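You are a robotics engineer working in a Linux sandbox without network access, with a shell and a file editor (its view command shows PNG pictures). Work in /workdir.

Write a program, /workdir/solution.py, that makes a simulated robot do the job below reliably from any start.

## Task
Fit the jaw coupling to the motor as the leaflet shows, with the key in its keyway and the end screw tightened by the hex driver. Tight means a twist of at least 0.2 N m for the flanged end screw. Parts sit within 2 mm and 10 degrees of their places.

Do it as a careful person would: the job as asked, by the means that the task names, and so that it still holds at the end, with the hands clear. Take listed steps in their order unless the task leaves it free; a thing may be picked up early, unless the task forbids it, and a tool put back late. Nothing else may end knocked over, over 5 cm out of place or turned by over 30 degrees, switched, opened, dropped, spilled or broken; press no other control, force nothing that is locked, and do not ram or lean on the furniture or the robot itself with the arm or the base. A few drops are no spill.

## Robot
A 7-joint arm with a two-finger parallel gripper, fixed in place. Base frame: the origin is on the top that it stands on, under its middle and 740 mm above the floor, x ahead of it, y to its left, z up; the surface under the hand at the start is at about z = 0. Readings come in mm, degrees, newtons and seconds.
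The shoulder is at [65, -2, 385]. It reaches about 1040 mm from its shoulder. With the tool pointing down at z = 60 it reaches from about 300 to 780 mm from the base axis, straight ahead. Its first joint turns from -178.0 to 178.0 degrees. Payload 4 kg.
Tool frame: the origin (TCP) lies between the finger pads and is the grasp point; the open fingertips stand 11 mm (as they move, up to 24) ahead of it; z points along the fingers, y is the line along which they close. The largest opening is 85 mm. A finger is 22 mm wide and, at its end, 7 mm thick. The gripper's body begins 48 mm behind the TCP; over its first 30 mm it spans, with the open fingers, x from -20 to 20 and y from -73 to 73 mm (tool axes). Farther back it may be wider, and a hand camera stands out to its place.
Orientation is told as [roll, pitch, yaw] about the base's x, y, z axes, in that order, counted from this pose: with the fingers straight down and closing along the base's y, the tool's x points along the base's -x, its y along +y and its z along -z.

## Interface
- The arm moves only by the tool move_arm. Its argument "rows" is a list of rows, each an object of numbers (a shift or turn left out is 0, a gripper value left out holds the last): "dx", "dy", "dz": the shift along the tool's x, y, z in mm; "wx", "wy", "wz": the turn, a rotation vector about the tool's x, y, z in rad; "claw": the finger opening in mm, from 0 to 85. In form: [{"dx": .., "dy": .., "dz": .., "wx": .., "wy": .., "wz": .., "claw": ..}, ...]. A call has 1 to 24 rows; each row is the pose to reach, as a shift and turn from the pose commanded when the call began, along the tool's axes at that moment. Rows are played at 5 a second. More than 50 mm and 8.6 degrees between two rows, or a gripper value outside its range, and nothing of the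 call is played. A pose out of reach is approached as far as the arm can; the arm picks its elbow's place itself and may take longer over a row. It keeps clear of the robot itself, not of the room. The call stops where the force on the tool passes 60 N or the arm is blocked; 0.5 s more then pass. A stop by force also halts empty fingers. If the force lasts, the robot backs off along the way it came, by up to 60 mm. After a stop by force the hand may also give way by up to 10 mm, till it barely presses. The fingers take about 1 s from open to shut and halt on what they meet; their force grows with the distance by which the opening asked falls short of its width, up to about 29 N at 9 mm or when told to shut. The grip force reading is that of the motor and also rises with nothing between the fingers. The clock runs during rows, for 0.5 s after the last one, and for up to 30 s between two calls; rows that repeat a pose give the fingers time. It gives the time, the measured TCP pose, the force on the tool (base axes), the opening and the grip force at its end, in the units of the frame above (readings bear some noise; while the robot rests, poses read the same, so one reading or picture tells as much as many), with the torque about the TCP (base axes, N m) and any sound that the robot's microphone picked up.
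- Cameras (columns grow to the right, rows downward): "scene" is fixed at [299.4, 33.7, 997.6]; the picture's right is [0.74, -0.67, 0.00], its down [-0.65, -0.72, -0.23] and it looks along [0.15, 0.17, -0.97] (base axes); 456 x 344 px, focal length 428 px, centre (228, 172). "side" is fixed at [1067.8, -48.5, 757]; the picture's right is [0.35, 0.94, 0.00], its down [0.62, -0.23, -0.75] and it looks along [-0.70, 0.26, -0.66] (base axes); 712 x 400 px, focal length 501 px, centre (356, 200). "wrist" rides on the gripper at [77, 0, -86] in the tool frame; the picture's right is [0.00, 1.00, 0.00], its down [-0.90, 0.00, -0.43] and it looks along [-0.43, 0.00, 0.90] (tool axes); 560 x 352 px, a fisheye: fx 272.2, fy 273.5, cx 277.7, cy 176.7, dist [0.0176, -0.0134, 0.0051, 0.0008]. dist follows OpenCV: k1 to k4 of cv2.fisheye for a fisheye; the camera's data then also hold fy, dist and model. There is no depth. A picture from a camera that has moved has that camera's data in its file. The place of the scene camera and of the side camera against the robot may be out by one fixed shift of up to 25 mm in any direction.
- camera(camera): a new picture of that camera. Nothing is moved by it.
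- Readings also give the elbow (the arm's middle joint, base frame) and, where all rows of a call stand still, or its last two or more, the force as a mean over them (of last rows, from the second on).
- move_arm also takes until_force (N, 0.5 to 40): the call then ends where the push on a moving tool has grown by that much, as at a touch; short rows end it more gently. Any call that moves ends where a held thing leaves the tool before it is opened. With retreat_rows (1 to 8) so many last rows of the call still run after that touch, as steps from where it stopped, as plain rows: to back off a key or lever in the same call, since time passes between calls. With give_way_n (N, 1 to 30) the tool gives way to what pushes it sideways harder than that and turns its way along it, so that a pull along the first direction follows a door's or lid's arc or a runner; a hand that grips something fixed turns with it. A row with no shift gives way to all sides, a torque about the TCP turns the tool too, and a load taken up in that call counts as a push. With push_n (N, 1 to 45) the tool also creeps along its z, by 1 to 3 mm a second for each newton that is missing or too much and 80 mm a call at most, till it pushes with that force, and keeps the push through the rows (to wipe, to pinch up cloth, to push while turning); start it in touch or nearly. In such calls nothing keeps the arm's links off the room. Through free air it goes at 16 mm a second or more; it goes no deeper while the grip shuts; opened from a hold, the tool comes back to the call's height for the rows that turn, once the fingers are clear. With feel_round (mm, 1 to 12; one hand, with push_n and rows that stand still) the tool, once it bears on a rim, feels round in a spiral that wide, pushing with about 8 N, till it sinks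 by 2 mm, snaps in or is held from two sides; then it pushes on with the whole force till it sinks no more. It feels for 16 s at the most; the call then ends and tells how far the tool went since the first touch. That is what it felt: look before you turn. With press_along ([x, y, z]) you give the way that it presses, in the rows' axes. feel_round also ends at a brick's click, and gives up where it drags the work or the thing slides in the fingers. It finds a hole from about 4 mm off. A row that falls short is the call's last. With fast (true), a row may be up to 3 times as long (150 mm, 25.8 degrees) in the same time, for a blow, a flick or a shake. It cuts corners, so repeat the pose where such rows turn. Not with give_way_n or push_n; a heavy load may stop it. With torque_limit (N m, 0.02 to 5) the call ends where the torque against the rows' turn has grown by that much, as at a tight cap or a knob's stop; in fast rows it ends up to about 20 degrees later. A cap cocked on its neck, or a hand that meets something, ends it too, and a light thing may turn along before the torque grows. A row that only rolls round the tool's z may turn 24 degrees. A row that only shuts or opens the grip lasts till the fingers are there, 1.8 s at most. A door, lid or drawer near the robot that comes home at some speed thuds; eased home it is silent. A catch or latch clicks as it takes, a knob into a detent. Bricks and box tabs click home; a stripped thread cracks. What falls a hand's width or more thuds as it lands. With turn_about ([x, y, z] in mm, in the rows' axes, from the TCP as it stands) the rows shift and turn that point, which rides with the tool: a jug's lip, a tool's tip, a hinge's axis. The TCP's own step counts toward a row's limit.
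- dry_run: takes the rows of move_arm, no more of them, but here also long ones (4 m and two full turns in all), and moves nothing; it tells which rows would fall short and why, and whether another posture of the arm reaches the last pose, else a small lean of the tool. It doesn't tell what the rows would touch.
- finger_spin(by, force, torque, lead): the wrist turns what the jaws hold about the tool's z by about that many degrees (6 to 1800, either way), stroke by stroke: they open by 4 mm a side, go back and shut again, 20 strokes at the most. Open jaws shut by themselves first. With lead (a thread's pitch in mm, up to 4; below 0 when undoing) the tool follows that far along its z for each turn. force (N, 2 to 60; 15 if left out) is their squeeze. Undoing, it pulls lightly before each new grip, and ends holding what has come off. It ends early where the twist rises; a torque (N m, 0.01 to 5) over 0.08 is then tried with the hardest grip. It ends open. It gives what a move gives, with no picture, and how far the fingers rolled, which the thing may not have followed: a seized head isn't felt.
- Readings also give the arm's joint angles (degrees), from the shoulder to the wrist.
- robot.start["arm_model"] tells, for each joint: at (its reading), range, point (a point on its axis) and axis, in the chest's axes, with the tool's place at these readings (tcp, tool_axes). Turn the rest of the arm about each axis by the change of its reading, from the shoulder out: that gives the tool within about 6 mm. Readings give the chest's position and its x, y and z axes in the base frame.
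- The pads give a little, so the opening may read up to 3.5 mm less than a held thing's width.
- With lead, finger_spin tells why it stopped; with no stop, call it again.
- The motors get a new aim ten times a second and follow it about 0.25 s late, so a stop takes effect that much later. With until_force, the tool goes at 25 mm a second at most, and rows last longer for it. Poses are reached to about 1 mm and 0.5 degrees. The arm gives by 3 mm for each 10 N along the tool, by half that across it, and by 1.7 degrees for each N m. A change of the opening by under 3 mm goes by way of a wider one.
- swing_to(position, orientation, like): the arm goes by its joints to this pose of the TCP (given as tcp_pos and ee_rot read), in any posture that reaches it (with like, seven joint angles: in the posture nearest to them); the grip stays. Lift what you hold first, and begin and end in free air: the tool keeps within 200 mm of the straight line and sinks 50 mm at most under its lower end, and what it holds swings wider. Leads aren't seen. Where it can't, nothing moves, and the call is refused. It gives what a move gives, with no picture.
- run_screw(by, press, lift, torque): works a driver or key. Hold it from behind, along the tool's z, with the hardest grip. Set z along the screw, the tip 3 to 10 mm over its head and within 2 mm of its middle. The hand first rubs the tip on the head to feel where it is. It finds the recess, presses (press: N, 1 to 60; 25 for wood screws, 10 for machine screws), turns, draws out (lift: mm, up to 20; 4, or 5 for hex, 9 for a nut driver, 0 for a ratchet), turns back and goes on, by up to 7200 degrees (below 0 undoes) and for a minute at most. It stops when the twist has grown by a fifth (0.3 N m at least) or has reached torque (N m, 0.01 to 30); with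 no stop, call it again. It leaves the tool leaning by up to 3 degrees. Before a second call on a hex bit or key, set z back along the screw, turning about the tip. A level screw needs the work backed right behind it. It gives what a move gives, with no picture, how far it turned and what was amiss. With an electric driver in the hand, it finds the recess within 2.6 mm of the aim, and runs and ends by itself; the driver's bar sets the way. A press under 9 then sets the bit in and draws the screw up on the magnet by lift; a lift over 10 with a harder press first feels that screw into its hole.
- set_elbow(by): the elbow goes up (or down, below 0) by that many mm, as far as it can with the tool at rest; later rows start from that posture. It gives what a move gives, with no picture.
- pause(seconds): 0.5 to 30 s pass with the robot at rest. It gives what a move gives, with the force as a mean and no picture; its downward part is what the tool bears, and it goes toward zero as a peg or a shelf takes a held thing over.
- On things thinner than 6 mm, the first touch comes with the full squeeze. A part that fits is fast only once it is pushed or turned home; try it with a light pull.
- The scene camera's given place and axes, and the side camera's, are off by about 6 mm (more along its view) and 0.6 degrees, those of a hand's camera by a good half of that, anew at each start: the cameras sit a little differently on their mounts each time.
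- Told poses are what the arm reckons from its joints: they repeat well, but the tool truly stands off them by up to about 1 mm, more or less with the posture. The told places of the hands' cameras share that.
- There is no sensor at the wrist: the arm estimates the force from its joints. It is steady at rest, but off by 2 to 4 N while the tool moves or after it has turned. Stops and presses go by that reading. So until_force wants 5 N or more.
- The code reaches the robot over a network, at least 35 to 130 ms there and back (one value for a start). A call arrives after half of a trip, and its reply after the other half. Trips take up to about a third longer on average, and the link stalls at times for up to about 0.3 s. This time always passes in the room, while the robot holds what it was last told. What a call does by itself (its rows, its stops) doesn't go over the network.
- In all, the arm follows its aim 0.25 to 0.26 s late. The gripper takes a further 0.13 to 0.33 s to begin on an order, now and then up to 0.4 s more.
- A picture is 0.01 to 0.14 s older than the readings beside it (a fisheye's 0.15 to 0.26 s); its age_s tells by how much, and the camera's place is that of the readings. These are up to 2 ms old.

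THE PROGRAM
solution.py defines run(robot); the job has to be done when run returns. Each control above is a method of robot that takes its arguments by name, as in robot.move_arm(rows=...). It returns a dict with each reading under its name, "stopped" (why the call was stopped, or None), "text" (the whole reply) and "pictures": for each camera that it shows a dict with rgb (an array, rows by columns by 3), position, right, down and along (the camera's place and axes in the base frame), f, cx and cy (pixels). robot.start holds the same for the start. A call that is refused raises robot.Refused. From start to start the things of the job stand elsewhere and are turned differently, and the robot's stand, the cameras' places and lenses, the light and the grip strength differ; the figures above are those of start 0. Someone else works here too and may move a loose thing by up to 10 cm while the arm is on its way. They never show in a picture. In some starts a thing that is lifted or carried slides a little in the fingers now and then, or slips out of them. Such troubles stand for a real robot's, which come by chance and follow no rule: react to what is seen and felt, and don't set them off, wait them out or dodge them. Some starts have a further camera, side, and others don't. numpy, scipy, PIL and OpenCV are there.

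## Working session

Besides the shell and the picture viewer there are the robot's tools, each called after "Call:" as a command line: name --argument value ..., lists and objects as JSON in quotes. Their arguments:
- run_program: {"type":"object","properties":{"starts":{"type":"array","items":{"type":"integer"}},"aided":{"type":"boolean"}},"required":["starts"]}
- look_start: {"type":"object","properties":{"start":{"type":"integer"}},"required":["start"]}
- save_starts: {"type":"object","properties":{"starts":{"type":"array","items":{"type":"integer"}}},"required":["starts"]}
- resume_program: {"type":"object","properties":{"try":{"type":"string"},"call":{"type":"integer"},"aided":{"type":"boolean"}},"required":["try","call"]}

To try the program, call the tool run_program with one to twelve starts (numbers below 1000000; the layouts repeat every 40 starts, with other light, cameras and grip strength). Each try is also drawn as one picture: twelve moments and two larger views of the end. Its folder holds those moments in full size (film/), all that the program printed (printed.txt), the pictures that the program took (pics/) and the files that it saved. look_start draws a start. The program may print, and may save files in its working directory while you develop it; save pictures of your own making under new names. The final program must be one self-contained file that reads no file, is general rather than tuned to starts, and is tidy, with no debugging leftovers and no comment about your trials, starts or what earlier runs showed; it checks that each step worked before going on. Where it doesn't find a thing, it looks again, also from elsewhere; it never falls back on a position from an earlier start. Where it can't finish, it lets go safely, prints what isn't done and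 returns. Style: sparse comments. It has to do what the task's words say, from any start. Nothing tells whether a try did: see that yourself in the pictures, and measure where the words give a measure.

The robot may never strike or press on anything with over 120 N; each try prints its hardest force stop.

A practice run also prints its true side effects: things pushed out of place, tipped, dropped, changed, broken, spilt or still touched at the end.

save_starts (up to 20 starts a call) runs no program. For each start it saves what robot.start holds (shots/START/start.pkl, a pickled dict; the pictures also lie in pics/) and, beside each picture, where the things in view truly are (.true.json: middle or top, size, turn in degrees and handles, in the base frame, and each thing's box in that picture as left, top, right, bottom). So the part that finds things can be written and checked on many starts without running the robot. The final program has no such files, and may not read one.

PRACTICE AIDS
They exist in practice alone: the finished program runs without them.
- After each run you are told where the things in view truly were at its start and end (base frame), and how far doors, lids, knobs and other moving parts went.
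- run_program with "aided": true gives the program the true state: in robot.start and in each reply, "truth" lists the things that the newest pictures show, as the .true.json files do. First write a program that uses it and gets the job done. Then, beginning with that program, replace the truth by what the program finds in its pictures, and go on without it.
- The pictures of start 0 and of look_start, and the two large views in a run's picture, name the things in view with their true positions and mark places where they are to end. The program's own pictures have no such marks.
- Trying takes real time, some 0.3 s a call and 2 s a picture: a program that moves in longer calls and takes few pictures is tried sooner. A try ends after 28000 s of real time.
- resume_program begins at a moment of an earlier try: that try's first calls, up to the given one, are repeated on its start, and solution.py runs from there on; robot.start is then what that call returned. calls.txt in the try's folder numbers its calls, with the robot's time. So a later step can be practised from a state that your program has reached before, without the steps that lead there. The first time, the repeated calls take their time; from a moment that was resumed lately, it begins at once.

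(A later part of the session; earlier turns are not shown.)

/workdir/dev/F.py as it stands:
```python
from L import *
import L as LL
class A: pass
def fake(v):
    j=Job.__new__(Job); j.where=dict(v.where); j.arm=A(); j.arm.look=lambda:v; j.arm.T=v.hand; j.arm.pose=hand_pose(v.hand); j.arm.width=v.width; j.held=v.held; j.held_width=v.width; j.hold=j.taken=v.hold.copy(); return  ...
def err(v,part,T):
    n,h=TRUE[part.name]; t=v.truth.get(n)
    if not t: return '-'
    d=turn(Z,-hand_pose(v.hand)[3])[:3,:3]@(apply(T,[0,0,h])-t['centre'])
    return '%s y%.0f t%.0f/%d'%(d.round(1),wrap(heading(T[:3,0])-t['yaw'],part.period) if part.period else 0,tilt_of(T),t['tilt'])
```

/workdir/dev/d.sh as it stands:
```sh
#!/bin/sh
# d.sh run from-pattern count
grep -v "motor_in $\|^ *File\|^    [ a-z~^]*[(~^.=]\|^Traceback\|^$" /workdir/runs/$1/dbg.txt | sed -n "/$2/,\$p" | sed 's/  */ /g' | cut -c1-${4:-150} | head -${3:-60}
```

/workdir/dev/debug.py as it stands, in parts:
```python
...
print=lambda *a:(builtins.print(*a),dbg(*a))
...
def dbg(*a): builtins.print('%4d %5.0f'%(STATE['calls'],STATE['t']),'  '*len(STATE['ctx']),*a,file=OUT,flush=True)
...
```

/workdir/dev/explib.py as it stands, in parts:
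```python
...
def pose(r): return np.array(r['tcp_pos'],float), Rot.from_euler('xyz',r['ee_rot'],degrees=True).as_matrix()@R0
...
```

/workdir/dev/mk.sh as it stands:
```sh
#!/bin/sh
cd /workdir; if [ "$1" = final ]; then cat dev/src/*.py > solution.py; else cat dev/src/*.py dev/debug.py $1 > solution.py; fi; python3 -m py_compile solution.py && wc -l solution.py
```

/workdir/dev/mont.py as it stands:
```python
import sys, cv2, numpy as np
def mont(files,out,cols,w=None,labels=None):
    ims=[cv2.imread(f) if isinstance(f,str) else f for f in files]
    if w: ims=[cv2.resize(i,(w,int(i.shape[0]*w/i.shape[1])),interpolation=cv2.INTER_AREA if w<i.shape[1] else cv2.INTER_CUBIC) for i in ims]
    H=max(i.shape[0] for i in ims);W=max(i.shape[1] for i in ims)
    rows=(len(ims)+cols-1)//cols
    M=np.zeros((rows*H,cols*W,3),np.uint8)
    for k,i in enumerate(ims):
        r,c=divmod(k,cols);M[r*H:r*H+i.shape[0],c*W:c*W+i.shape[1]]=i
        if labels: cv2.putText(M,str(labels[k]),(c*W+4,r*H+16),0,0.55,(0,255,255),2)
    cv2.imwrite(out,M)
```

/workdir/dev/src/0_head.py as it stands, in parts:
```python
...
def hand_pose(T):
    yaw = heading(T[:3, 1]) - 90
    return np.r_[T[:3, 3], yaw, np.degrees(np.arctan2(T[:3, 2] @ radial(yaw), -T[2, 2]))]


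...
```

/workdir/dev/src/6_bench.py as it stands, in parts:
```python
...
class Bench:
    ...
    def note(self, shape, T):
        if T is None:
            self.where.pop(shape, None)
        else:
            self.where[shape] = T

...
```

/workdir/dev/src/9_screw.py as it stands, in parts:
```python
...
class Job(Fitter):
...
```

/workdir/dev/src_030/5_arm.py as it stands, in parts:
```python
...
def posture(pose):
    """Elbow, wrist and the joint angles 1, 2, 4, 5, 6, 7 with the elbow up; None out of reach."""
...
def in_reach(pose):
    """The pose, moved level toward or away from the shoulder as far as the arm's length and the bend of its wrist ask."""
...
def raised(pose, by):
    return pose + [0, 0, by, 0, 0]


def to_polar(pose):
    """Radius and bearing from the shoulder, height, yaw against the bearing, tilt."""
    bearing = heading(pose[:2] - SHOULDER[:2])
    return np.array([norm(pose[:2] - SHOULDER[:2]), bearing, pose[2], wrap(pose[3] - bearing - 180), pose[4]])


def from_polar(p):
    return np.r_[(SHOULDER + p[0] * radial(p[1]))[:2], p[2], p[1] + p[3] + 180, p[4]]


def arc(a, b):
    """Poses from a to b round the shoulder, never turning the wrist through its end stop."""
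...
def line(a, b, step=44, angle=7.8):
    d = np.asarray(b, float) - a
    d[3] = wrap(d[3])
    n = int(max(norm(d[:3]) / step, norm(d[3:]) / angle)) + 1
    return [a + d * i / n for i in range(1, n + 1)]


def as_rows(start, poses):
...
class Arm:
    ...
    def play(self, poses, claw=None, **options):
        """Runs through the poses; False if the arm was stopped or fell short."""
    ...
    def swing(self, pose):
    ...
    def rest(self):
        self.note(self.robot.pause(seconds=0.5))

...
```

```bash
cd /workdir/dev && cat src/9_screw.py debug.py x_drop.py e.sh t14.py
```

```text
# ---------------------------------------------------------------- the hex driver

HEAD, SOCKET, HEAD_HOME, PIVOT = 22.5, 3.7, 152.5, 21
MOTOR_TOP, STAND_TOP, TUBE_TOP = 116.1, 12.0, 34.0


class Job(Fitter):
    entered = None  # where, and at which yaw, the tip last went into the socket

    def tip(self):
        return (self.arm.T @ self.hold)[:3, 3]

    def head(self):
        return apply(self.where[SCREW], HEAD * Z)

    def driver_at(self, tip, yaw, hold=None):
        """The hand pose at that yaw that holds the driver upright with its tip there."""
        hold = self.hold if hold is None else hold
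        return pose_for(upright(*tip, yaw - hand_pose(inv(hold))[3]), hold)

    def driver_tilt(self, hold=None):
        return self.driver_at((0, 0, 0), 0, hold)[4]

    def pivot(self):
        """The point of the driver that lies between the fingertips, about which it turns in them."""
        return pinch_of(self.hold, PIVOT)

    def slide(self):
        """How far the handle has slid out of the fingers."""
        return self.pivot()[2] - HEX_DRIVER.grip[0]

    def twist(self, angle, push=6):
        tip, yaw = self.tip(), self.arm.pose[3]
        turns = np.linspace(0, angle, int(abs(angle) / 7) + 2)[1:]
        self.arm.play([self.driver_at(tip, yaw + a) for a in turns], push_n=push, press_along=(-self.arm.T[2, :3]).tolist())
        self.check_hold()

    def fit_lean(self, view, T):
        """Sets the hold from the picture, for a driver whose tip is known to be where T has it."""
        axes = upright(*T[:3, 3], self.arm.pose[3])
        poses = np.array([axes @ turn(Y, a) @ inv(axes) @ T for a in sorted(np.arange(-14, 14.1, 0.25), key=abs)])
        T = poses[agreement(DRIVER, [view], poses, self.others()).argmax()]
        lean = fit(DRIVER, [view], lambda x, v: T @ turn([*x, 0], 1), [0.7, 0.7], (5, 3, 2, 1.5), self.others())
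        self.hold = self.taken = inv(view.hand) @ T @ turn([*lean, 0], 1)

    def sight_tip(self):
        """Finds the end of the shank in a new picture, its height being known; gives the picture."""
        view = self.arm.look()
        self.check_hold()
        T = view.hand @ self.hold
        axes = upright(*apply(T, self.pivot()), self.arm.pose[3])
        leans = np.array(sorted(product(np.arange(-1.5, 1.6, 0.25), np.arange(-10, 10.1, 0.25)), key=norm))
        poses = np.array([axes @ turn([*lean, 0], 1) @ inv(axes) @ T for lean in leans])
        ends = agreement(DRIVER_TIP, [view], poses) - agreement(DRIVER_TIP, [view], poses @ shift(z=-12))
        T = poses[(ends - 0.015 * norm(leans * [3, 1], axis=1)).argmax()]
        self.fit_lean(view, slid(T, *fit(DRIVER_TIP, [view], lambda x, v: slid(T, *x), [1, 1])))
        return view

    def touch(self, point, yaw, above):
        """Feels down from above the point; gives the height at which the tip meets something."""
        self.arm.move(self.driver_at(point + above * Z, yaw), 0.5)
        heights = []
        for step in (2, 0.6, 0.6, 0.6):
            if not self.arm.feel(self.driver_at(point - 15 * Z, yaw), 6, step):
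                raise Trouble('the tip of the driver finds nothing to touch')
            heights.append(self.tip()[2])
            self.lift(2.5)
            if len(heights) > 1 and abs(heights[-1] - heights[-2]) < 1:
                break
        return heights[-1]

    def gauge(self, point, yaw, clear):
        """Sets the tip down on a level spot of known height, then sights it that far above; gives the picture."""
        self.travel(self.driver_at(point + (clear + 35) * Z, yaw))
        self.sight_tip()
        self.hold = self.hold @ shift(z=point[2] - self.touch(point, yaw, 45))
        self.arm.move(self.driver_at(point + clear * Z, yaw))
        return self.sight_tip()

    def draw_out(self):
        """Lifts the tip out of the socket, easing it to and fro if it binds."""
        goal = self.tip()[2] + SOCKET + 5
        for angle in (7, -14, 14, -7, 0):
            bound = self.arm.feel(raised(self.arm.pose, goal - self.tip()[2]), 8, step=3)
            self.check_hold()
            if self.tip()[2] > goal - 3:
                return
            if bound:
                self.twist(angle, 1)
        raise Trouble('the driver sticks in the socket')

    def enter(self, head, yaw):
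        """Sets the tip down over the socket and turns till it drops in; False if it does not."""
        def inside():
            return self.tip()[2] < head[2] - SOCKET + 1.3

        self.arm.move(self.driver_at(head + 2.5 * Z, yaw), 0.25)
        self.arm.feel(self.driver_at(head - 6.5 * Z, yaw), 6, step=0.9)
        if not inside():
            any(self.twist(-22, 5) or inside() for _ in range(3))
            self.twist(10, 4)
        if inside():
            self.entered = (head + self.tip()) / 2, yaw
            return True
        self.draw_out()
        return False

    def engage(self, yaw):
        """Finds the tip and the socket anew, by sight and by touch, and sets the one into the other."""
        axis, side = self.where[MOTOR][:3, 3], radial(yaw + 90)
        head = self.motor_in(self.gauge(axis + 38 * side + MOTOR_TOP * Z, yaw, 52))[:3, 3]
        self.arm.move(self.driver_at(head + 168 * Z, yaw))
        head[2] = self.touch(np.r_[head[:2], self.head()[2]] + 3.7 * side, yaw, 7)
        self.where[SCREW][2, 3] = head[2] - HEAD
        if not any(self.enter(head + np.r_[rotated(aside, yaw), 0], yaw) for aside in NUDGES[1:]):
            raise Trouble('the driver does not find the socket')

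    def regrip(self, tilt):
        """Slides the fingers down the lightly held handle and leans the hand about it, while the socket keeps the tip in place."""
        driver, slide = self.arm.T @ self.hold, self.slide()
        self.arm.claw(self.held_width - 4)
        if slide > 8:
            self.arm.play(line(self.arm.pose, self.arm.pose - np.r_[(slide + 4) * driver[:3, 2], 0, 0], 3))
            self.arm.play([raised(self.arm.pose, 0.3 * max(self.arm.force[2] - 3, 0))])
            self.hold = inv(self.arm.T) @ driver
        start, in_hand = self.arm.pose, np.array([0, 0, PIVOT])
        fixed = apply(self.arm.T, in_hand)
        tilts = np.linspace(start[4], tilt, int(abs(tilt - start[4]) / 3) + 2)[1:]
        self.arm.play([np.r_[fixed - apply(hand_frame([0, 0, 0, start[3], t]), in_hand), start[3], t] for t in tilts])
        self.arm.claw(0)
        self.fit_lean(self.arm.look(), driver)
        self.arm.move(self.driver_at(self.tip(), self.arm.pose[3]), 0.7)

    def good_yaw(self, tilt):
        """The yaw over the screw with the most room to turn either way, for a hand that leans by that much."""
        hold = inv(hand_frame([0, 0, HEX_DRIVER.grip[0], 0, tilt]) @ shift(z=-PIVOT))
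        yaws = heading(self.head() - SHOULDER) + 180 + np.arange(-160, 161, 10)
        poses = [self.driver_at(self.head(), yaw, hold) for yaw in yaws]
        ok = np.array([reachable(raised(p, -40)) and reachable(raised(p, 40)) and self.gap(p, 32) > 20 for p in poses])
        return yaws[(np.convolve(ok, np.hanning(17), 'same') * ok).argmax()] + 20

    def stroke(self):
        """Turns the screw as far as the wrist goes. True once it is so tight that the facets of the handle push the pads apart."""
        rises = 0
        while rises < 2 and to_polar(self.arm.pose)[3] > -105:
            width = self.arm.width
            self.twist(-10 if rises else -40)
            rises += self.arm.width > width + 0.25
        self.twist(14, 3)
        self.where[SCREW][2, 3] = self.tip()[2] + SOCKET - HEAD
        return rises == 2

    def turn_back(self):
        """Draws the driver out and sets it in again, a whole number of flats further back."""
        head = self.tip() + SOCKET * Z
        self.draw_out()
        start, back = self.arm.pose[3], 60 * ((148 - to_polar(self.arm.pose)[3]) // 60)
        if abs(wrap(start + back - self.entered[1])) < 70:
            head[:2] = self.entered[0][:2]
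        self.arm.play([self.driver_at(head + 5 * Z, start + a) for a in np.linspace(0, back, int(back / 7.5) + 2)[1:]])
        self.check_hold()
        if not self.enter(head, start + back):
            self.engage(start + back)

    def take_driver(self):
        if not self.held:
            self.fetch(HEX_DRIVER, lambda hold: 0.0 if -11 < self.driver_tilt(hold) < 46 else None, (0, -10, 10, 16, 22, 28, 34, 40, -46, -52))
            self.lift(50)

    def tighten(self):
        self.take_driver()
        self.engage(self.good_yaw(self.driver_tilt()))
        for _ in range(20):
            if abs(self.driver_tilt()) > 4 or self.slide() > 8:
                self.regrip(0)
            if self.stroke():
                self.draw_out()
                if self.head()[2] > HEAD_HOME + 1.5:
                    raise Trouble('the end screw stops short of its seat')
                return
            self.turn_back()
        raise Trouble('the end screw does not get tight')

    def yaw_at_stand(self, tilt):
        """The best yaw for setting the driver into its stand with a hand that leans by that much, or None."""
        pinch = apply(self.where[STAND], (HEX_DRIVER.grip[0] + 4) * Z)
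        poses = sorted((np.r_[apply(hand_frame([*pinch, yaw, tilt]), -PIVOT * Z), yaw, tilt] for yaw in range(0, 360, 5)), key=awkward)
        return next((p[3] for p in poses if reachable(p) and reachable(raised(p, 50)) and self.gap(p, 40) > 10), None)

    def put_back(self):
        self.take_driver()
        if STAND not in self.where:
            raise Trouble('the stand is not to be seen')
        if self.yaw_at_stand(self.driver_tilt()) is None:
            tilts = [t for t in range(0, 45, 4) if all(self.yaw_at_stand(t + d) is not None for d in (-3, 0, 3))]
            if not tilts:
                raise Trouble('the stand is out of reach')
            self.engage(self.good_yaw(tilts[0]))
            self.regrip(tilts[0])
            self.draw_out()
        yaw, stand = self.yaw_at_stand(self.driver_tilt()), self.where[STAND]
        if yaw is None:
            raise Trouble('the driver sits askew in the fingers')
        beside = stand[:3, 3] + STAND_TOP * Z + radial(yaw + 90) * (-17 if radial(yaw + 90) @ stand[:3, 0] > 0 else 17)
        self.travel(self.driver_at(beside + 65 * Z, yaw))
        if self.stand_moved([self.arm.look()]):
            raise Trouble('the stand has been moved')
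        view = self.gauge(beside, yaw, 30)
        stand = slid(stand, *fit(STAND, [view], lambda x, v: slid(stand, *x), [1.5, 1.5, 0.5], others=self.in_front(view, STAND)))
        if not any(self.sink(apply(stand, TUBE_TOP * Z) + np.r_[1.3 * rotated(aside, yaw), 0], yaw) for aside in NUDGES[1:]):
            raise Trouble('the driver does not go back into its stand')
        self.let_go(12)
        self.where[DRIVER] = stand @ shift(z=4)
        self.arm.rise(65)
        if not self.follow(HEX_DRIVER, [self.arm.look()]):
            self.lose(HEX_DRIVER, stand)
            raise Trouble('the driver has not stayed in its stand')

    def sink(self, mouth, yaw):
        """Lowers the tip into the stand's tube; False if it does not go down to the bottom."""
        self.arm.move(self.driver_at(np.r_[mouth[:2], max(self.tip()[2], TUBE_TOP + 3)], yaw), 0.5)
        self.arm.move(self.driver_at(mouth + 3 * Z, yaw), 0.3)
        for _ in range(3):
            self.arm.feel(self.driver_at(mouth - 33 * Z, yaw), 7, step=2)
            self.check_hold()
            if self.tip()[2] < 9:
                return True
            if self.tip()[2] > TUBE_TOP - 4:
                break
        self.lift(TUBE_TOP + 5 - self.tip()[2])
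        return False

    def insist(self, step):
        """Does the step, again if it goes wrong; gives the trouble that remains, or None."""
        trouble = None
        for _ in range(6):
            try:
                if trouble and not self.held:
                    self.arm.rise(30)
                return step()
            except Exception as error:
                trouble = error
                print(f'Trouble: {trouble}.')
        return trouble

    def stand_clear(self):
        """Puts down what the hand holds and takes the hand up out of the way."""
        if self.held is HEX_DRIVER:
            self.insist(self.put_back)
        if self.held:
            self.lay_down()
        self.arm.rise(max(330 - self.arm.pose[2], 0))


def run(robot):
    job = Job(robot)
    steps = [('find the motor and the parts', job.survey),
             ('fit the motor hub', partial(job.mount, MOTOR_HUB)),
             ('put the key in its keyway', partial(job.mount, SHAFT_KEY)),
             ('put in the end screw', partial(job.mount, END_SCREW)),
             ('tighten the end screw', job.tighten),
             ('put the driver back in its stand', job.put_back),
             ('fit the spider', partial(job.mount, COUPLING_SPIDER)),
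             ('fit the pump hub', partial(job.mount, PUMP_HUB))]
    left = []
    for i, (name, step) in enumerate(steps):
        if job.insist(step) is None:
            continue
        left.append(name)
        if step != job.put_back or job.held and job.insist(job.lay_down):
            left += [name for name, _ in steps[i + 1:]]
            break
    job.insist(job.stand_clear)
    print(f'Not done: {"; ".join(left)}.' if left else 'The coupling is fitted and the end screw is tight.')


# ---- development logging
import pickle,builtins,traceback,functools
np.set_printoptions(precision=2,suppress=True,linewidth=200)
print=lambda *a:(builtins.print(*a),dbg(*a))
OUT=open('dbg.txt','w'); LOG=[]; STATE={'truth':{},'calls':0,'t':0,'ctx':[]}
def dbg(*a): builtins.print('%4d %5.0f'%(STATE['calls'],STATE['t']),'  '*len(STATE['ctx']),*a,file=OUT,flush=True)
TRUE={'motor hub':('motor hub',19.5),'key':('shaft key',12),'end screw':('flanged end screw',11.25),'spider':('coupling spider',7.5),'pump hub':('pump hub',19.5),'hex driver':('hex driver',67)}
class Spy:
    def __init__(s,r): s._r=r; s.start=r.start; s.Refused=r.Refused
    def __getattr__(s,n):
        f=getattr(s._r,n)
        def g(**k):
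            r=f(**k); STATE['calls']+=1; STATE['t']=r.get('t',STATE['t'])
            if n=='camera':
                STATE['truth']={t['name']:t for t in r.get('truth') or []}; STATE['pic']=r['pictures']['wrist']
            if r.get('stopped') and 'as much as was asked' not in r['stopped']: dbg('STOP',n,r['stopped'][:150],r.get('tcp_pos'),r.get('ft_force'),r.get('width'))
            if n=='dry_run' and 'row' in str(r.get('would fall short')): dbg('DRY',r['text'][:130])
            for key in r:
                if 'sound' in key or 'heard' in key: dbg('SOUND',key,r[key])
            return r
        return g
def err(part,T):
    n,h=TRUE[part.name]; t=STATE['truth'].get(n)
    if not t or T is None: return '-'
    d=apply(T,[0,0,h])-t['centre']; d=turn(Z,-JOB.arm.pose[3])[:3,:3]@d
    return 'err%s yaw%.0f tilt %.0f/%s'%(d.round(1),wrap(heading(T[:3,0])-t['yaw'],part.period) if part.period else 0,angle_between(T[:3,2],Z),t['tilt'])
def short(x):
    if isinstance(x,Part): return x.name
    if isinstance(x,Grasp): return 'grasp(%s w%d o%d)'%(to_polar(pose_for(JOB.where[x.part.shape],x.hold)).round() if hasattr(x,'part') else '',x.width,x.opening)
    if isinstance(x,np.ndarray): return str(x[:3,3].round(1))+' y%.0f'%heading(x[:3,0]) if x.shape==(4,4) else str(x.round(1))
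    if isinstance(x,(list,tuple)): return '('+','.join(short(i) for i in x)+')'
    if isinstance(x,float): return '%.2f'%x
    if isinstance(x,View): return 'v'
    return '' if callable(x) else str(x)
def trace(cls,name,after=None,enter=False):
    if not hasattr(cls,name): return
    f=getattr(cls,name)
    def g(self,*a,**k):
        if enter: dbg(name,*map(short,a))
        STATE['ctx'].append(name+':'+next((p.name for p in a if isinstance(p,Part)),''))
        try: r=f(self,*a,**k)
        except Trouble as e:
            STATE['ctx'].pop()
            if not hasattr(e,'seen'): e.seen=1; dbg('TROUBLE in',name,e)
            raise
        except Exception as e:
            STATE['ctx'].pop()
            if not hasattr(e,'seen'): e.seen=1; dbg('CRASH',traceback.format_exc()[-500:])
            raise
        STATE['ctx'].pop()
        if after: dbg('<'+name,after(self,r,*a))
        return r
    setattr(cls,name,g)
_look=Arm.look
def look(self):
    v=_look(self)
    LOG.append(dict(ctx=list(STATE['ctx']),pic=STATE['pic'],T=self.T.copy(),w=self.width,truth=STATE['truth'],mount=self.mount.copy(),call=STATE['calls'],
        where={n:JOB.where[s].copy() for n,s in globals().items() if isinstance(s,Shape) and s in JOB.where},held=JOB.held and JOB.held.name,hold=None if JOB.hold is None else JOB.hold.copy()))
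    return v
Arm.look=look
trace(Job,'survey',lambda s,r:'mount %s motor %s '%(s.arm.mount,short(s.where[MOTOR]))+' '.join('%s %s;'%(p.name,short(s.where.get(p.shape))) for p in (*PARTS,HEX_DRIVER)))
trace(Job,'mount',None,True)
for n in ('set_aside','search','put_down','tighten','put_back','regrip','run_down','insert','engage','take_again','lay_down','turn_back'): trace(Job,n,None,True)
trace(Job,'grip',lambda s,r,p,g:'%s polar %s w %.1f/%d'%(r,to_polar(s.arm.pose).round(),s.arm.width,g.opening))
trace(Job,'follow',lambda s,r,p,v:'#%d %s %s'%(len(LOG)-1,r,err(p,s.where.get(p.shape))))
trace(Job,'inspect_hold',lambda s,r,*a:'#%d hold %s pitch %.1f %s a%.2f'%(len(LOG)-1,s.hold[:3,3],np.degrees(np.arctan2(s.hold[0,2],-s.hold[2,2])),err(s.held,s.arm.T@s.hold),agreement(s.held.shape,[r],(r.hand@s.hold)[None],s.others())[0]))
trace(Job,'motor_in',lambda s,r,v:turn(Z,-s.arm.pose[3])[:3,:3]@(r-s.where[MOTOR])[:3,3] if s.held else '')
trace(Job,'twist',lambda s,r,*a:'%s tip %s rel %.0f w %.1f t7 %.2f F %s'%(a,s.tip(),to_polar(s.arm.pose)[3],s.arm.width,s.arm.twist,s.arm.force))
trace(Job,'enter',lambda s,r,h,y:'%s head %s tip %s'%(r,h,s.tip()))
trace(Job,'offset_of',lambda s,r,p,v:short(r)+' '+str([(t['centre'],t['yaw'],t['tilt']) for k,t in STATE['truth'].items() if k==TRUE[p.name][0]]))
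trace(Job,'regrip',lambda s,r,t:'tilt %.1f hold %s %s'%(s.driver_tilt(),s.hold[:3,3],err(s.held,s.arm.T@s.hold)))
trace(Job,'touch',lambda s,r,p,*a:'%.1f for %.1f'%(r,p[2]))
trace(Job,'examine',lambda s,r,p,*a:'#%d %s %s'%(len(LOG)-1,r,err(p,s.where.get(p.shape))))
trace(Arm,'feel',lambda s,r,p,*a:'%s left %s foot %s F %s'%(r,(s.pose-p)[:3],(s.T@JOB.hold)[2,3].round(1) if JOB.held else '',s.force))
_init=Job.__init__
def init(self,robot):
    global JOB; JOB=self; _init(self,robot)
Job.__init__=init
_run=run
def run(robot):
    try: _run(Spy(robot))
    except Exception as e: dbg(traceback.format_exc()); builtins.print('ENDED',repr(e))
    finally: pickle.dump(LOG,open('log.pkl','wb'))
trace(Job,'sight_tip',lambda s,r,*a:'#%d hold %s %s'%(len(LOG)-1,s.hold[:3,3],err(s.held,s.arm.T@s.hold)))
trace(Job,'examine_motor',lambda s,r,p:'#%d %s %s true %s'%(len(LOG)-1,r,err(p,s.where.get(p.shape)),[(apply(inv(s.where[MOTOR]),t['centre']).round(),t['tilt']) for k,t in STATE['truth'].items() if k==TRUE[p.name][0]]))
trace(Job,'is_home',lambda s,r,p:r); trace(Job,'odd_grasp',lambda s,r,p,T:r and (r.width,r.opening,r.merit)); trace(Job,'newly_on_motor',lambda s,r,p,v:err(p,r)); trace(Job,'round_motor',lambda s,r:'#%d %s'%(len(LOG)-1,[int(bool(v)) for v in r]))

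def _run(robot):
    import zlib
    job=Job(robot); rng=np.random.default_rng(zlib.crc32(np.asarray(robot.start['pictures']['wrist']['rgb']).tobytes()))
    job.insist(job.survey)
    for part in (MOTOR_HUB,SHAFT_KEY,END_SCREW,COUPLING_SPIDER,PUMP_HUB):
        left=[DROPS.get(part.name,0)]
        def insert(part):
            if left[0]<=0: return Job.insert(job,part)
            left[0]-=1; spin=job.best_seat(part,job.hold)[1]
            h=rng.choice([4,30,30,45]); off=rng.normal(size=2)*{4:0.7,30:rng.choice([1.5,8]),45:14}[h]
            job.travel(pose_for(job.where[MOTOR]@upright(off[0],off[1]+part.seat[0],part.entry+h,spin),job.hold))
            dbg('DROP',part.name,h,off); job.arm.claw(min(job.arm.width+14,85)); job.arm.rest(); job.held=None; job.lose(part,job.arm.T@job.hold)
            raise Trouble('dropped')
        job.insert=insert
        if job.insist(partial(job.mount,part)): dbg('GAVE UP',part.name); return

DROPS={'motor hub':1,'key':1,'end screw':1,'spider':1,'pump hub':1}
#!/bin/sh
# e.sh run from n [extra-exclude]
./d.sh $1 "$2" 3000 400 | grep -v "motor_in\|twist\|<feel\|Trouble:\|round_motor\|inspect_hold\|search\|follow\|SOUND\|^ *[0-9]* [0-9]* \(mount\|insert\|put_down\|turn_back\|engage\)\|sight_tip\|<touch${4:+\\|$4}" | sed 's/array//g; s/the commanded pose is now the measured one//; s/ *\([][()]\) */\1/g; s/^ //; s/^\([0-9]*\) [0-9]*/\1/' | cut -c1-${5:-125} | head -$3
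from P import *
import sys
def events(run):
    L_=log(run); out=[]; i=0
    while i<len(L_):
        c=[x for x in L_[i]['ctx'] if x.startswith('examine_motor')]
        if c:
            k=i
            while k<len(L_) and c[0] in L_[k]['ctx']: k+=1
            out.append((BY[c[0].split(':')[1]],list(range(i,k)))); i=k
        else: i+=1
    return out
def setup(run,part,idx):
    L_=log(run); ref=[k for k,e in enumerate(L_) if e['ctx']==['mount:'+part.name,'round_motor:']]
    vs=[V(run,k) for k in idx]; old=[V(run,k) for k in ref]
    old=[min(old,key=lambda o:norm(o.eye-v.eye)) for v in vs]
    return vs,old,vs[0].where[MOTOR],apply(old[0].where[part.shape],part.shape.middle),oth(vs[0],part.shape)
def job(a):
    run,part,idx=a; part=BY[part]; vs,old,M,former,others=setup(run,part,idx)
    T=rummage(part,vs,old,M,former,others)
    news=[v.novelty(o,apply(M,MOTOR.edges[:,:3])) for v,o in zip(vs,old)]
    tr=[t for v in vs for n,t in v.truth.items() if n==TRUE[part.name][0]]; tr=tr[0] if tr else None
    s='%s #%d %s n%d d%.1f true %s nov %s '%(run[4:],idx[-1],part.name,len(vs),max(norm(v.eye-o.eye) for v,o in zip(vs,old)),tr and (apply(inv(M),tr['centre']).round(),tr['tilt']),np.array([n.mean() for n in news]).round(2))
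    if T is None: return s+'None'
    seen=[(v,new,e) for v,new in zip(vs,news) if len(e:=v.edges_of(part.shape,T,others))]
    sup=np.concatenate([v.support(e,T)*View.sample(new,v.trace(e,T)[0]) for v,new,e in seen])
    return s+'err %.0f mean %.2f vis %.2f'%(norm(apply(T,part.shape.middle)-tr['centre']) if tr else -1,sup.mean(),len(sup)/len(vs)/len(part.shape.edges))
if __name__=='__main__':
    from multiprocessing import Pool
    jobs=[(r.split('/')[-1],p.name,i) for r in sorted(glob.glob('/workdir/runs/%s_*'%sys.argv[1])) for p,i in events(r.split('/')[-1])[:int(sys.argv[2])]]
    for s in Pool(3).imap(job,jobs): print(s.replace('array','').replace('start','').replace('  ',' '))
```

```bash
cd /workdir/dev && ls ../runs/032_start26 && sed -n '280,300p' ../runs/032_start26/calls.txt | cut -c1-260; grep -n "" ../runs/032_start26/dbg.txt | awk '$2>=270 && $2<=300' | cut -c1-220 | head -50; cat L.py P.py | head -70
```

```text
calls.txt
dbg.txt
film
film.png
log.pkl
pics
printed.txt
solution.py
280 371.0 s pause
281 371.0 s camera
282 371.2 s dry_run
283 374.4 s move_arm
284 375.5 s pause
285 375.6 s camera
286 375.7 s dry_run
287 379.5 s move_arm
288 380.6 s pause
289 380.6 s camera
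290 380.8 s dry_run
291 392.8 s dry_run
292 394.1 s move_arm
293 394.9 s move_arm
294 395.7 s move_arm
295 396.5 s move_arm
296 397.3 s move_arm
297 398.1 s move_arm
298 398.9 s move_arm
299 399.6 s move_arm
300 400.4 s move_arm
68: 276   357          DRY would fall short: row 2, 3, 4, 5, 6, 7, 8, 9, 10, 11, 12, 13 (row 2: joint 6, 7 at its end (1 is at the shoulder); short by 3.0 mm
69: 276   357        <round_motor #50 [1, 1, 1, 0]
70: 276   357      <examine_motor #50 True err[ 0.5 -0.3  0.2] yaw38 tilt 89/90 true [(array([ -0., -16., 147.]), 90)]
71: 290   381        DRY would fall short: row 2, 3, 4, 5, 6, 7, 8, 9, 10, 11, 12, 13 (row 2: joint 6, 7 at its end (1 is at the shoulder); short by 4.0 mm
72: 290   381      <round_motor #53 [1, 1, 1, 0]
73: 290   381        <motor_in 
74: 290   381        <motor_in 
75: 290   381        <motor_in 
76: 290   381      <offset_of (6.66,-0.00,0.39) [([550.0, -194.0, 147.0], 0.0, 90)]
77: 290   381      <motor_in 
78: 290   381      <motor_in 
79: 290   381      <motor_in 
80: 290   381    <is_home False
81: 290   381    set_aside key 
82: 291   381      <odd_grasp (np.float64(24.14875829294447), np.float64(31.14875829294447), np.float64(6.468573667437594))
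83: 294   396      TROUBLE in grip the way is blocked
84: 294   396  Trouble: the way is blocked.
85: 298   399  Trouble: the arm does not get to its goal.
import glob,pickle,time,sys
exec(''.join(open(f).read() for f in sorted(glob.glob('/workdir/dev/src/*.py'))))
from mont import mont
np.set_printoptions(precision=2,suppress=True,linewidth=170)
def load(run,tags=None,mount=np.zeros(6)):
    out=[]
    for tag,pic,T,w,truth in pickle.load(open(f'/workdir/runs/{run}/log.pkl','rb')):
        if tags and tag not in tags: continue
        v=View(pic,T,w,mount); v.tag=tag; v.rgb=pic['rgb']; v.truth={t['name']:t for t in truth or []}; out.append(v)
    return out
def zoom(v,centre,half,size=480,pts=None,gamma=1,col=(0,255,0)):
    k=size/2/half; m=v.project(centre)-half
    im=cv2.warpAffine(np.ascontiguousarray(v.rgb[...,::-1]),np.array([[k,0,-k*m[0]],[0,k,-k*m[1]]]),(size,size),flags=cv2.INTER_CUBIC)
    if gamma!=1: im=(255*(im/255.)**gamma).astype(np.uint8)
    if pts is not None:
        for p in (v.project(pts)-m)*k: cv2.circle(im,(int(round(p[0]*16)),int(round(p[1]*16))),16,col,-1,cv2.LINE_AA,4)
    return im
M0=np.array([1.88,0.43,-3.8,-0.49,0.23,-0.3])
def xload(run,name,w=85):
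    pic,(p,R)=pickle.load(open(f'/workdir/runs/{run}_start0/x_{name}.pkl','rb')); T=shift(*p); T[:3,:3]=R
    v=View(pic,T,w,M0); v.rgb=pic['rgb']; v.tag=name; return v
def over(v,shape,T,half,size=480,gamma=1,others=()):
    return zoom(v,apply(T,shape.points.mean(0)),half,size,apply(T,v.edges_of(shape,T,others)[:,:3]),gamma)
BY={p.name:p for p in (*PARTS,HEX_DRIVER)}
TRUE={'motor hub':('motor hub',19.5),'key':('shaft key',12),'end screw':('flanged end screw',11.25),'spider':('coupling spider',7.5),'pump hub':('pump hub',19.5),'hex driver':('hex driver',67)}
_L={}
def log(run):
    if run not in _L: _L[run]=pickle.load(open(f'/workdir/runs/{run}/log.pkl','rb'))
    return _L[run]
def V(run,i):
    e=log(run)[i]; v=View(e['pic'],e['T'],e['w'],log(run)[-1]['mount']); v.rgb=e['pic']['rgb']; v.truth=e['truth']; v.e=e
    v.where={globals()[k]:T for k,T in e['where'].items()}; v.held=BY.get(e['held']); v.hold=e['hold']; v.tag=f'{run[4:]}#{i}'
    return v
def oth(v,*out): return [(s,T) for s,T in v.where.items() if s not in out]
def trueT(v,part):
    n,h=TRUE[part.name]; t=v.truth[n]; return upright(*t['centre'],t['yaw'])@shift(z=-h)
from F import *
def planner(run,i):
    v=V(run,i); j=Job.__new__(Job); j.arm=A(); j.held=None; j.where=dict(v.where); j.last_seen={}
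    vs=[V(run,k) for k,e in enumerate(log(run)) if e['ctx'][:1]==['survey:']]
    j.open_wood=Plan(vs,j.where[MOTOR][:3,3],500,10)
    j.can_reach=lambda p,w:True; j.lift=lambda h:0
    def grip(part,g): print(' grasp',to_polar(pose_for(j.where[part.shape],g.hold)).round(),g.width,g.opening,pinch_of(g.hold,21)[2].round(1)); j.hold=squared(part,g.hold); j.part=part; return True
    def put(goal):
        print(' put',to_polar(pose_for(goal,j.hold)).round(),goal[:3,3],tilt_of(goal).round()); j.where[j.part.shape]=right_way_up(j.part,goal)
    j.grip=grip; j.put_down=put
    return j,v
def topdown(j,size=500,half=400,extra=()):
    im=np.full((size,size,3),255,np.uint8); c=np.array([450,0]); k=size/2/half
    for s,T in list(j.where.items())+list(extra):
        for p in s.pieces:
            q=apply(T,p); uv=(np.c_[-(q[:,1]-c[1]),-(q[:,0]-c[0])]*k+size/2).astype(np.int32)
            cv2.polylines(im,[cv2.convexHull(uv)],True,(0,0,0),1)
    return im
def seen(j,run,i,part):
    vs=[V(run,k) for k in (i-2,i-1,i)]; j.where[part.shape]=locate(part,vs,np.array(vs[-1].truth[TRUE[part.name][0]]['centre']),60,j.others(part.shape)); return j.where[part.shape]
_pl=planner
def planner(run,i):
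    j,v=_pl(run,i); g0=j.grip; j.astray=None
    def grip(part,g):
        g0(part,g); j.held=part; j.held_width=g.width; j.arm.pose=pose_for(j.where.pop(part.shape),g.hold); j.arm.T=hand_frame(j.arm.pose); j.astray=None; return True
    p0=j.put_down
    def put(goal): p0(goal); j.held=None
    j.grip=grip; j.put_down=put; j.comes_free=lambda:True
    return j,v
```

```bash
cd /workdir/dev && cat st.py; cat > /tmp/x_j.py <<'E'

def _run(robot):
    job=Job(robot); arm=job.arm
    arm.rest()
    dbg('joints',arm.joints,'pose',arm.pose,'polar',to_polar(arm.pose),'model',posture(arm.pose)[2])
    r=robot.move_arm(rows=as_rows(arm.T,line(arm.pose,raised(arm.pose,30)))); arm.note(r); dbg(r['text'][:700])
    r=robot.set_elbow(by=100); arm.note(r); dbg(r['text'][:700])
    dbg('joints',arm.joints,'pose',arm.pose,'polar',to_polar(arm.pose),'model',posture(arm.pose)[2])
    dbg(arm.swing(raised(arm.pose,30)))
    dbg('joints',arm.joints,'pose',arm.pose,'polar',to_polar(arm.pose),'model',posture(arm.pose)[2])
E
./mk.sh /tmp/x_j.py
```

```text
"""st.py run call -> prints python text that restores the Job state logged last before that call"""
import sys,pickle,numpy as np
run,call=sys.argv[1],int(sys.argv[2])
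L=pickle.load(open(f'/workdir/runs/{run}/log.pkl','rb'))
e=[x for x in L if x['call']<=call][-1]; n=[x for x in L if x['call']>call]
print('def restore(robot):\n    job=Job(robot); job.arm.mount=np.array(%r)'%L[-1]['mount'].tolist())
for k,T in e['where'].items(): print('    job.where[%s]=np.array(%r)'%(k,T.round(5).tolist()))
if e['held']:
    print('    job.held=[p for p in (*PARTS,HEX_DRIVER) if p.name==%r][0]; job.hold=job.taken=np.array(%r); job.held_width=job.arm.width'%(e['held'],e['hold'].round(6).tolist()))
print('    return job')
1941 solution.py
```

Call:
resume_program --try "032_start26" --call 289

```text
start 26: the program ran to its end; ended at 399 s after 4 calls; force stops 0; side effects: none; picture: runs/033_start26/film.png
truly, at the start (base frame, mm): motor hub middle [620.0, -88.0, 20.0], turned -103.0 degrees; shaft key middle [568.0, -87.0, 12.0], turned 84.0 degrees; coupling spider middle [834.0, -150.0, 8.0], turned -83.0 degrees; pump hub middle [712.0, -266.0, 20.0], turned 26.0 degrees; flanged end screw middle [372.0, -138.0, 11.0], turned -116.0 degrees
truly, at the end (base frame, mm): motor hub middle [550.0, -210.0, 139.0], turned -180.0 degrees; shaft key middle [550.0, -194.0, 147.0], turned 0.0 degrees; coupling spider middle [834.0, -150.0, 8.0], turned -83.0 degrees; pump hub middle [712.0, -266.0, 20.0], turned 26.0 degrees; flanged end screw middle [372.0, -138.0, 11.0], turned -116.0 degrees; hex driver middle [322.0, -259.0, 71.0], turned -153.0 degrees; parts block middle [372.0, -235.0, 17.0], turned -154.0 degrees; leaflet middle [539.0, -566.0, 133.0], turned -172.0 degrees
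```

```bash
cd /workdir/dev && cut -c1-420 ../runs/033_start26/dbg.txt
```

```text
   1   382  joints [ -48.9   81.5 -103.3   73.1  -95.3 -116.9  175.3] pose [ 536.2  -213.9   238.4  -158.56   11.8 ] polar [522.03 -24.19 238.4   45.63  11.8 ] model [-19.62  43.7   74.36  -8.16  71.07  37.79]
   2   382  t: 382.5
tcp_pos: [536.1, -213.9, 238.4]
ee_rot: [0.2, -11.8, -158.6]
ft_force: [1.0, 0.3, 0.3]
ft_torque: [0.06, 0.13, 0.09]
width: 84.7
grip_force: 0.0
joint angles: [-48.9, 81.5, -103.3, 73.1, -95.3, -116.9, 175.3]
elbow: [323.2, -321.0, 453.1]
out of reach, approached as far as the arm can: row 1 (row 1: joint 6, 7 at its end (1 is at the shoulder); short by 30.0 mm and 1.0 degrees)
joints allow a turn about the tool's z of: [360.0, 0.0]
chest position: [-0.1, -0.0, 384.8]
chest axes: [[1.0, 0.0, 0.0], [0.0, 1.0, 0.0], [0.0, 0.0, 1.0]]
   3   383  t: 383.4
tcp_pos: [536.2, -213.9, 238.4]
ee_rot: [0.2, -11.8, -158.6]
ft_force: [0.6, 0.5, 0.0]
ft_torque: [0.02, 0.07, 0.11]
width: 84.7
grip_force: 0.2
joint angles: [-48.9, 81.5, -103.3, 73.1, -95.3, -116.9, 175.3]
elbow: [323.2, -321.0, 453.1]
out of reach, approached as far as the arm can: row 1
chest position: [-0.1, -0.0, 384.8]
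chest axes: [[1.0, 0.0, 0.0], [0.0, 1.0, 0.0], [0.0, 0.0, 1.0]]
   3   383  joints [ -48.9   81.5 -103.3   73.1  -95.3 -116.9  175.3] pose [ 536.2  -213.9   238.4  -158.56   11.8 ] polar [522.03 -24.19 238.4   45.63  11.8 ] model [-19.62  43.7   74.36  -8.16  71.07  37.79]
   4   399  True
   4   399  joints [-15.7  41.7   7.7  72.3   2.9  74.8  42.5] pose [ 536.4 -213.6  268.6 -158.4   11.6] polar [522.09 -24.15 268.6   45.75  11.6 ] model [-19.64  41.7   72.21  -7.88  75.    38.61]
```

```bash
cd /workdir/dev && ./e.sh 032_start26 survey 40; python3 - <<'E'
import sys; sys.argv=['x']
from P import *
for i,e in enumerate(log('032_start26')):
    p=hand_pose(e['T']); f=posture(p)
    if i>12: print(i,e['call'],to_polar(p).round(),None if f is None else f[2].round())
E
```

```text
75 <survey mount[2.44 -0.26 0.31 -0.19 -0.03 -0.13]motor[549.9 -210.1 0.]y180 motor hub[620.7 -87.8 0.1]y-102; pump hub[712.6
93 <grip True polar[567. -9. 24. 41. -0.]w 53.2/70
97 DROP motor hub 45[13.57 14.52]
99 TROUBLE in mount dropped
112 <examine #24 True err[0.5 -0.2 -0.4]yaw28 tilt 180/180
112 set_aside motor hub 
129 <grip True polar[465. -35. 36. -50. 45.]w 53.6/70
143 set_aside motor hub 
163 <grip True polar[503. -50. 33. -100. -55.]w 54.3/70
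195 <grip True polar[511. -46. 23. -131. 0.]w 53.6/70
230 DRY would fall short: row 2, 3, 4, 5, 6, 7, 8, 9, 10, 11, 12, 13(row 2: joint 6, 7 at its end(1 is at the shoulder); shor
230 <offset_of(0.82,0.15,0.70)[([550.0, -210.0, 139.0], -180.0, 0)]
230 <is_home True
231 DRY would fall short: row 2, 3, 4, 5, 6, 7, 8, 9, 10, 11, 12, 13, 14, 15(row 2: joint 6, 7 at its end(1 is at the shoulde
247 <grip True polar[516. -10. 43. 0. -0.]w 6.1/13
251 DROP key 4[0.43 1.51]
253 TROUBLE in mount dropped
263 DRY would fall short: row 8, 9, 10, 11, 12, 13(row 8: joint 6, 7 at its end(1 is at the shoulder); short by 1.0 mm and 7.
263 <examine #47 False -
276 DRY would fall short: row 2, 3, 4, 5, 6, 7, 8, 9, 10, 11, 12, 13(row 2: joint 6, 7 at its end(1 is at the shoulder); shor
276 <examine_motor #50 True err[0.5 -0.3 0.2]yaw38 tilt 89/90 true[(([-0., -16., 147.]), 90)]
290 DRY would fall short: row 2, 3, 4, 5, 6, 7, 8, 9, 10, 11, 12, 13(row 2: joint 6, 7 at its end(1 is at the shoulder); shor
290 <offset_of(6.66,-0.00,0.39)[([550.0, -194.0, 147.0], 0.0, 90)]
290 <is_home False
290 set_aside key 
291 <odd_grasp(np.float64(24.14875829294447), np.float64(31.14875829294447), np.float64(6.468573667437594))
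294 TROUBLE in grip the way is blocked
310 GAVE UP key
13 59 [297.   4. 310.  -0. -13.] [  4.  -3. 131.  -0.  39.  -0.]
14 63 [ 542.  -22.  239. -131.   12.] [ -28.   36.   90.   13.   48. -116.]
15 67 [524. -22. 239. -46.  12.] [-27.  44.  74.   8.  71. -38.]
16 71 [524. -24. 239.  46.  12.] [-20.  44.  74.  -8.  72.  38.]
17 75 [541. -24. 239. 131.  12.] [-19.  36.  90. -13.  48. 117.]
18 79 [568.  -9. 144.  42.  -0.] [-9. 50. 79.  0. 51. 42.]
19 82 [567.  -9.  84.  42.  -0.] [-9. 56. 80.  0. 44. 42.]
20 88 [567.  -9.  24.  43.   0.] [-9. 63. 79. -0. 39. 42.]
21 96 [567.  -9.  63.  41.  -0.] [-9. 58. 80.  0. 42. 42.]
22 104 [529. -27. 158. -79.  12.] [-33.  47.  84.  14.  53. -63.]
23 108 [540. -25. 188.  -0.  12.] [-25.  52.  68.   0.  72.  -0.]
24 112 [529. -24. 159.  79.  12.] [-17.  47.  84. -14.  53.  63.]
25 116 [464. -35. 156. -50.  45.] [-51.  64.  63.  23.  92. -26.]
26 119 [465. -35.  94. -50.  45.] [-51.  70.  62.  23.  87. -25.]
27 124 [465. -35.  36. -50.  45.] [-51.  77.  59.  24.  84. -23.]
28 135 [502. -52.  55.  82. -44.] [-77.  66.  89.  54.  56. 150.]
29 148 [504. -50. 154. -99. -55.] [ -26.   66.   71.  -43.   84. -145.]
30 151 [ 503.  -50.   94. -100.  -55.] [ -25.   72.   68.  -43.   82. -148.]
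31 158 [ 504.  -50.   35. -101.  -55.] [ -26.   79.   64.  -43.   80. -150.]
32 168 [515. -46.  42.  16.  35.] [-42.  81.  39.  -7.  95.  10.]
33 182 [ 510.  -46.  144. -134.   -0.] [ -46.   45.   92.   -0.   43. -134.]
34 185 [ 511.  -46.   83. -131.   -0.] [ -46.   51.   93.   -0.   36. -131.]
35 190 [ 511.  -46.   25. -131.   -0.] [ -46.   58.   92.   -0.   30. -131.]
36 198 [ 510.  -46.   64. -131.    0.] [ -46.   53.   93.    0.   33. -130.]
37 202 [533. -23. 197.   8.   0.] [-23.  42.  85.  -0.  53.   8.]
38 208 [533. -23. 170.   8.  -0.] [-23.  44.  86.   0.  49.   8.]
39 221 [ 542.  -22.  239. -131.   12.] [ -28.   36.   90.   13.   48. -117.]
40 225 [524. -22. 239. -46.  12.] [-27.  44.  74.   8.  72. -38.]
41 229 [523. -24. 239.  45.  12.] [-20.  44.  74.  -8.  71.  37.]
42 235 [515. -10. 162.   5.   0.] [-10.  44.  91.  -0.  46.   5.]
43 238 [516. -10. 102.   1.   0.] [-10.  50.  92.  -0.  39.   1.]
44 242 [516. -10.  42.   2.  -0.] [-10.  56.  92.   0.  31.   2.]
45 250 [516. -10.  83.   0.  -0.] [-10.  52.  92.   0.  36.   0.]
46 258 [532. -24. 218. -78.  12.] [-31.  43.  80.  13.  61. -65.]
47 262 [541. -23. 218.  -0.  12.] [-23.  50.  66.   0.  77.  -0.]
48 267 [ 542.  -22.  240. -131.   12.] [ -28.   36.   90.   13.   48. -117.]
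49 271 [524. -22. 239. -47.  12.] [-27.  44.  74.   8.  71. -39.]
50 275 [522. -24. 239.  46.  12.] [-20.  44.  74.  -8.  71.  38.]
51 281 [ 541.  -22.  239. -131.   12.] [ -28.   36.   90.   13.   48. -117.]
52 285 [525. -22. 240. -46.  12.] [-27.  44.  73.   8.  72. -38.]
53 289 [522. -24. 238.  46.  12.] [-20.  44.  74.  -8.  71.  38.]
```

```bash
cd /workdir/dev && cat > /tmp/x_j.py <<'E'

def _run(robot):
    job=Job(robot); arm=job.arm
    arm.play(line(arm.pose,np.r_[arm.pose[:2],420,arm.pose[3:]]),claw=85)
    arm.swing(from_polar([480,30,400,0,-13]))
    def show(tag):
        r=robot.pause(seconds=0.5); f=posture(arm.pose)
        dbg(tag,to_polar(arm.pose).round(),arm.joints.round(),f[2].round(),'elbow off',(np.array(r['elbow'])-f[0]).round())
        return f[0][2]-r['elbow'][2]
    for fix in (0,1):
      arm.swing(from_polar([480,30,400,0,-13])); show('start')
      for p in [(529,158,-79,12),(529,159,79,12),(464,156,-50,45),(465,60,-50,45),(465,200,-50,45),(502,200,82,-44),(502,60,82,-44),(502,200,82,-44),(504,200,-99,-55),(504,60,-101,-55),(504,200,-101,-55),(515,200,16,35),(515,60,16,35),(510,200,-134,0),(533,197,8,0),(542,239,-131,12),(523,239,45,12),(541,239,131,12)]:
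        g=from_polar([p[0],40,p[1],p[2],p[3]])
        ok=arm.play([in_reach(q) for q in arc(arm.pose,g)])
        d=show(int(ok))
        if fix and d>25:
            arm.note(robot.set_elbow(by=float(d))); show(' fix')
E
./mk.sh /tmp/x_j.py
```

```text
1948 solution.py
```

Call:
run_program --starts '[26]'

```text
start 26: the program ran to its end; ended at 198 s after 94 calls; force stops 0; side effects: none; picture: runs/034_start26/film.png
truly, at the start (base frame, mm): motor hub middle [620.0, -88.0, 20.0], turned -103.0 degrees; shaft key middle [568.0, -87.0, 12.0], turned 84.0 degrees; coupling spider middle [834.0, -150.0, 8.0], turned -83.0 degrees; pump hub middle [712.0, -266.0, 20.0], turned 26.0 degrees; flanged end screw middle [372.0, -138.0, 11.0], turned -116.0 degrees
truly, at the end (base frame, mm): motor hub middle [620.0, -88.0, 20.0], turned -103.0 degrees; shaft key middle [568.0, -87.0, 12.0], turned 84.0 degrees; coupling spider middle [834.0, -150.0, 8.0], turned -83.0 degrees; pump hub middle [712.0, -266.0, 20.0], turned 26.0 degrees; flanged end screw middle [372.0, -138.0, 11.0], turned -116.0 degrees
```

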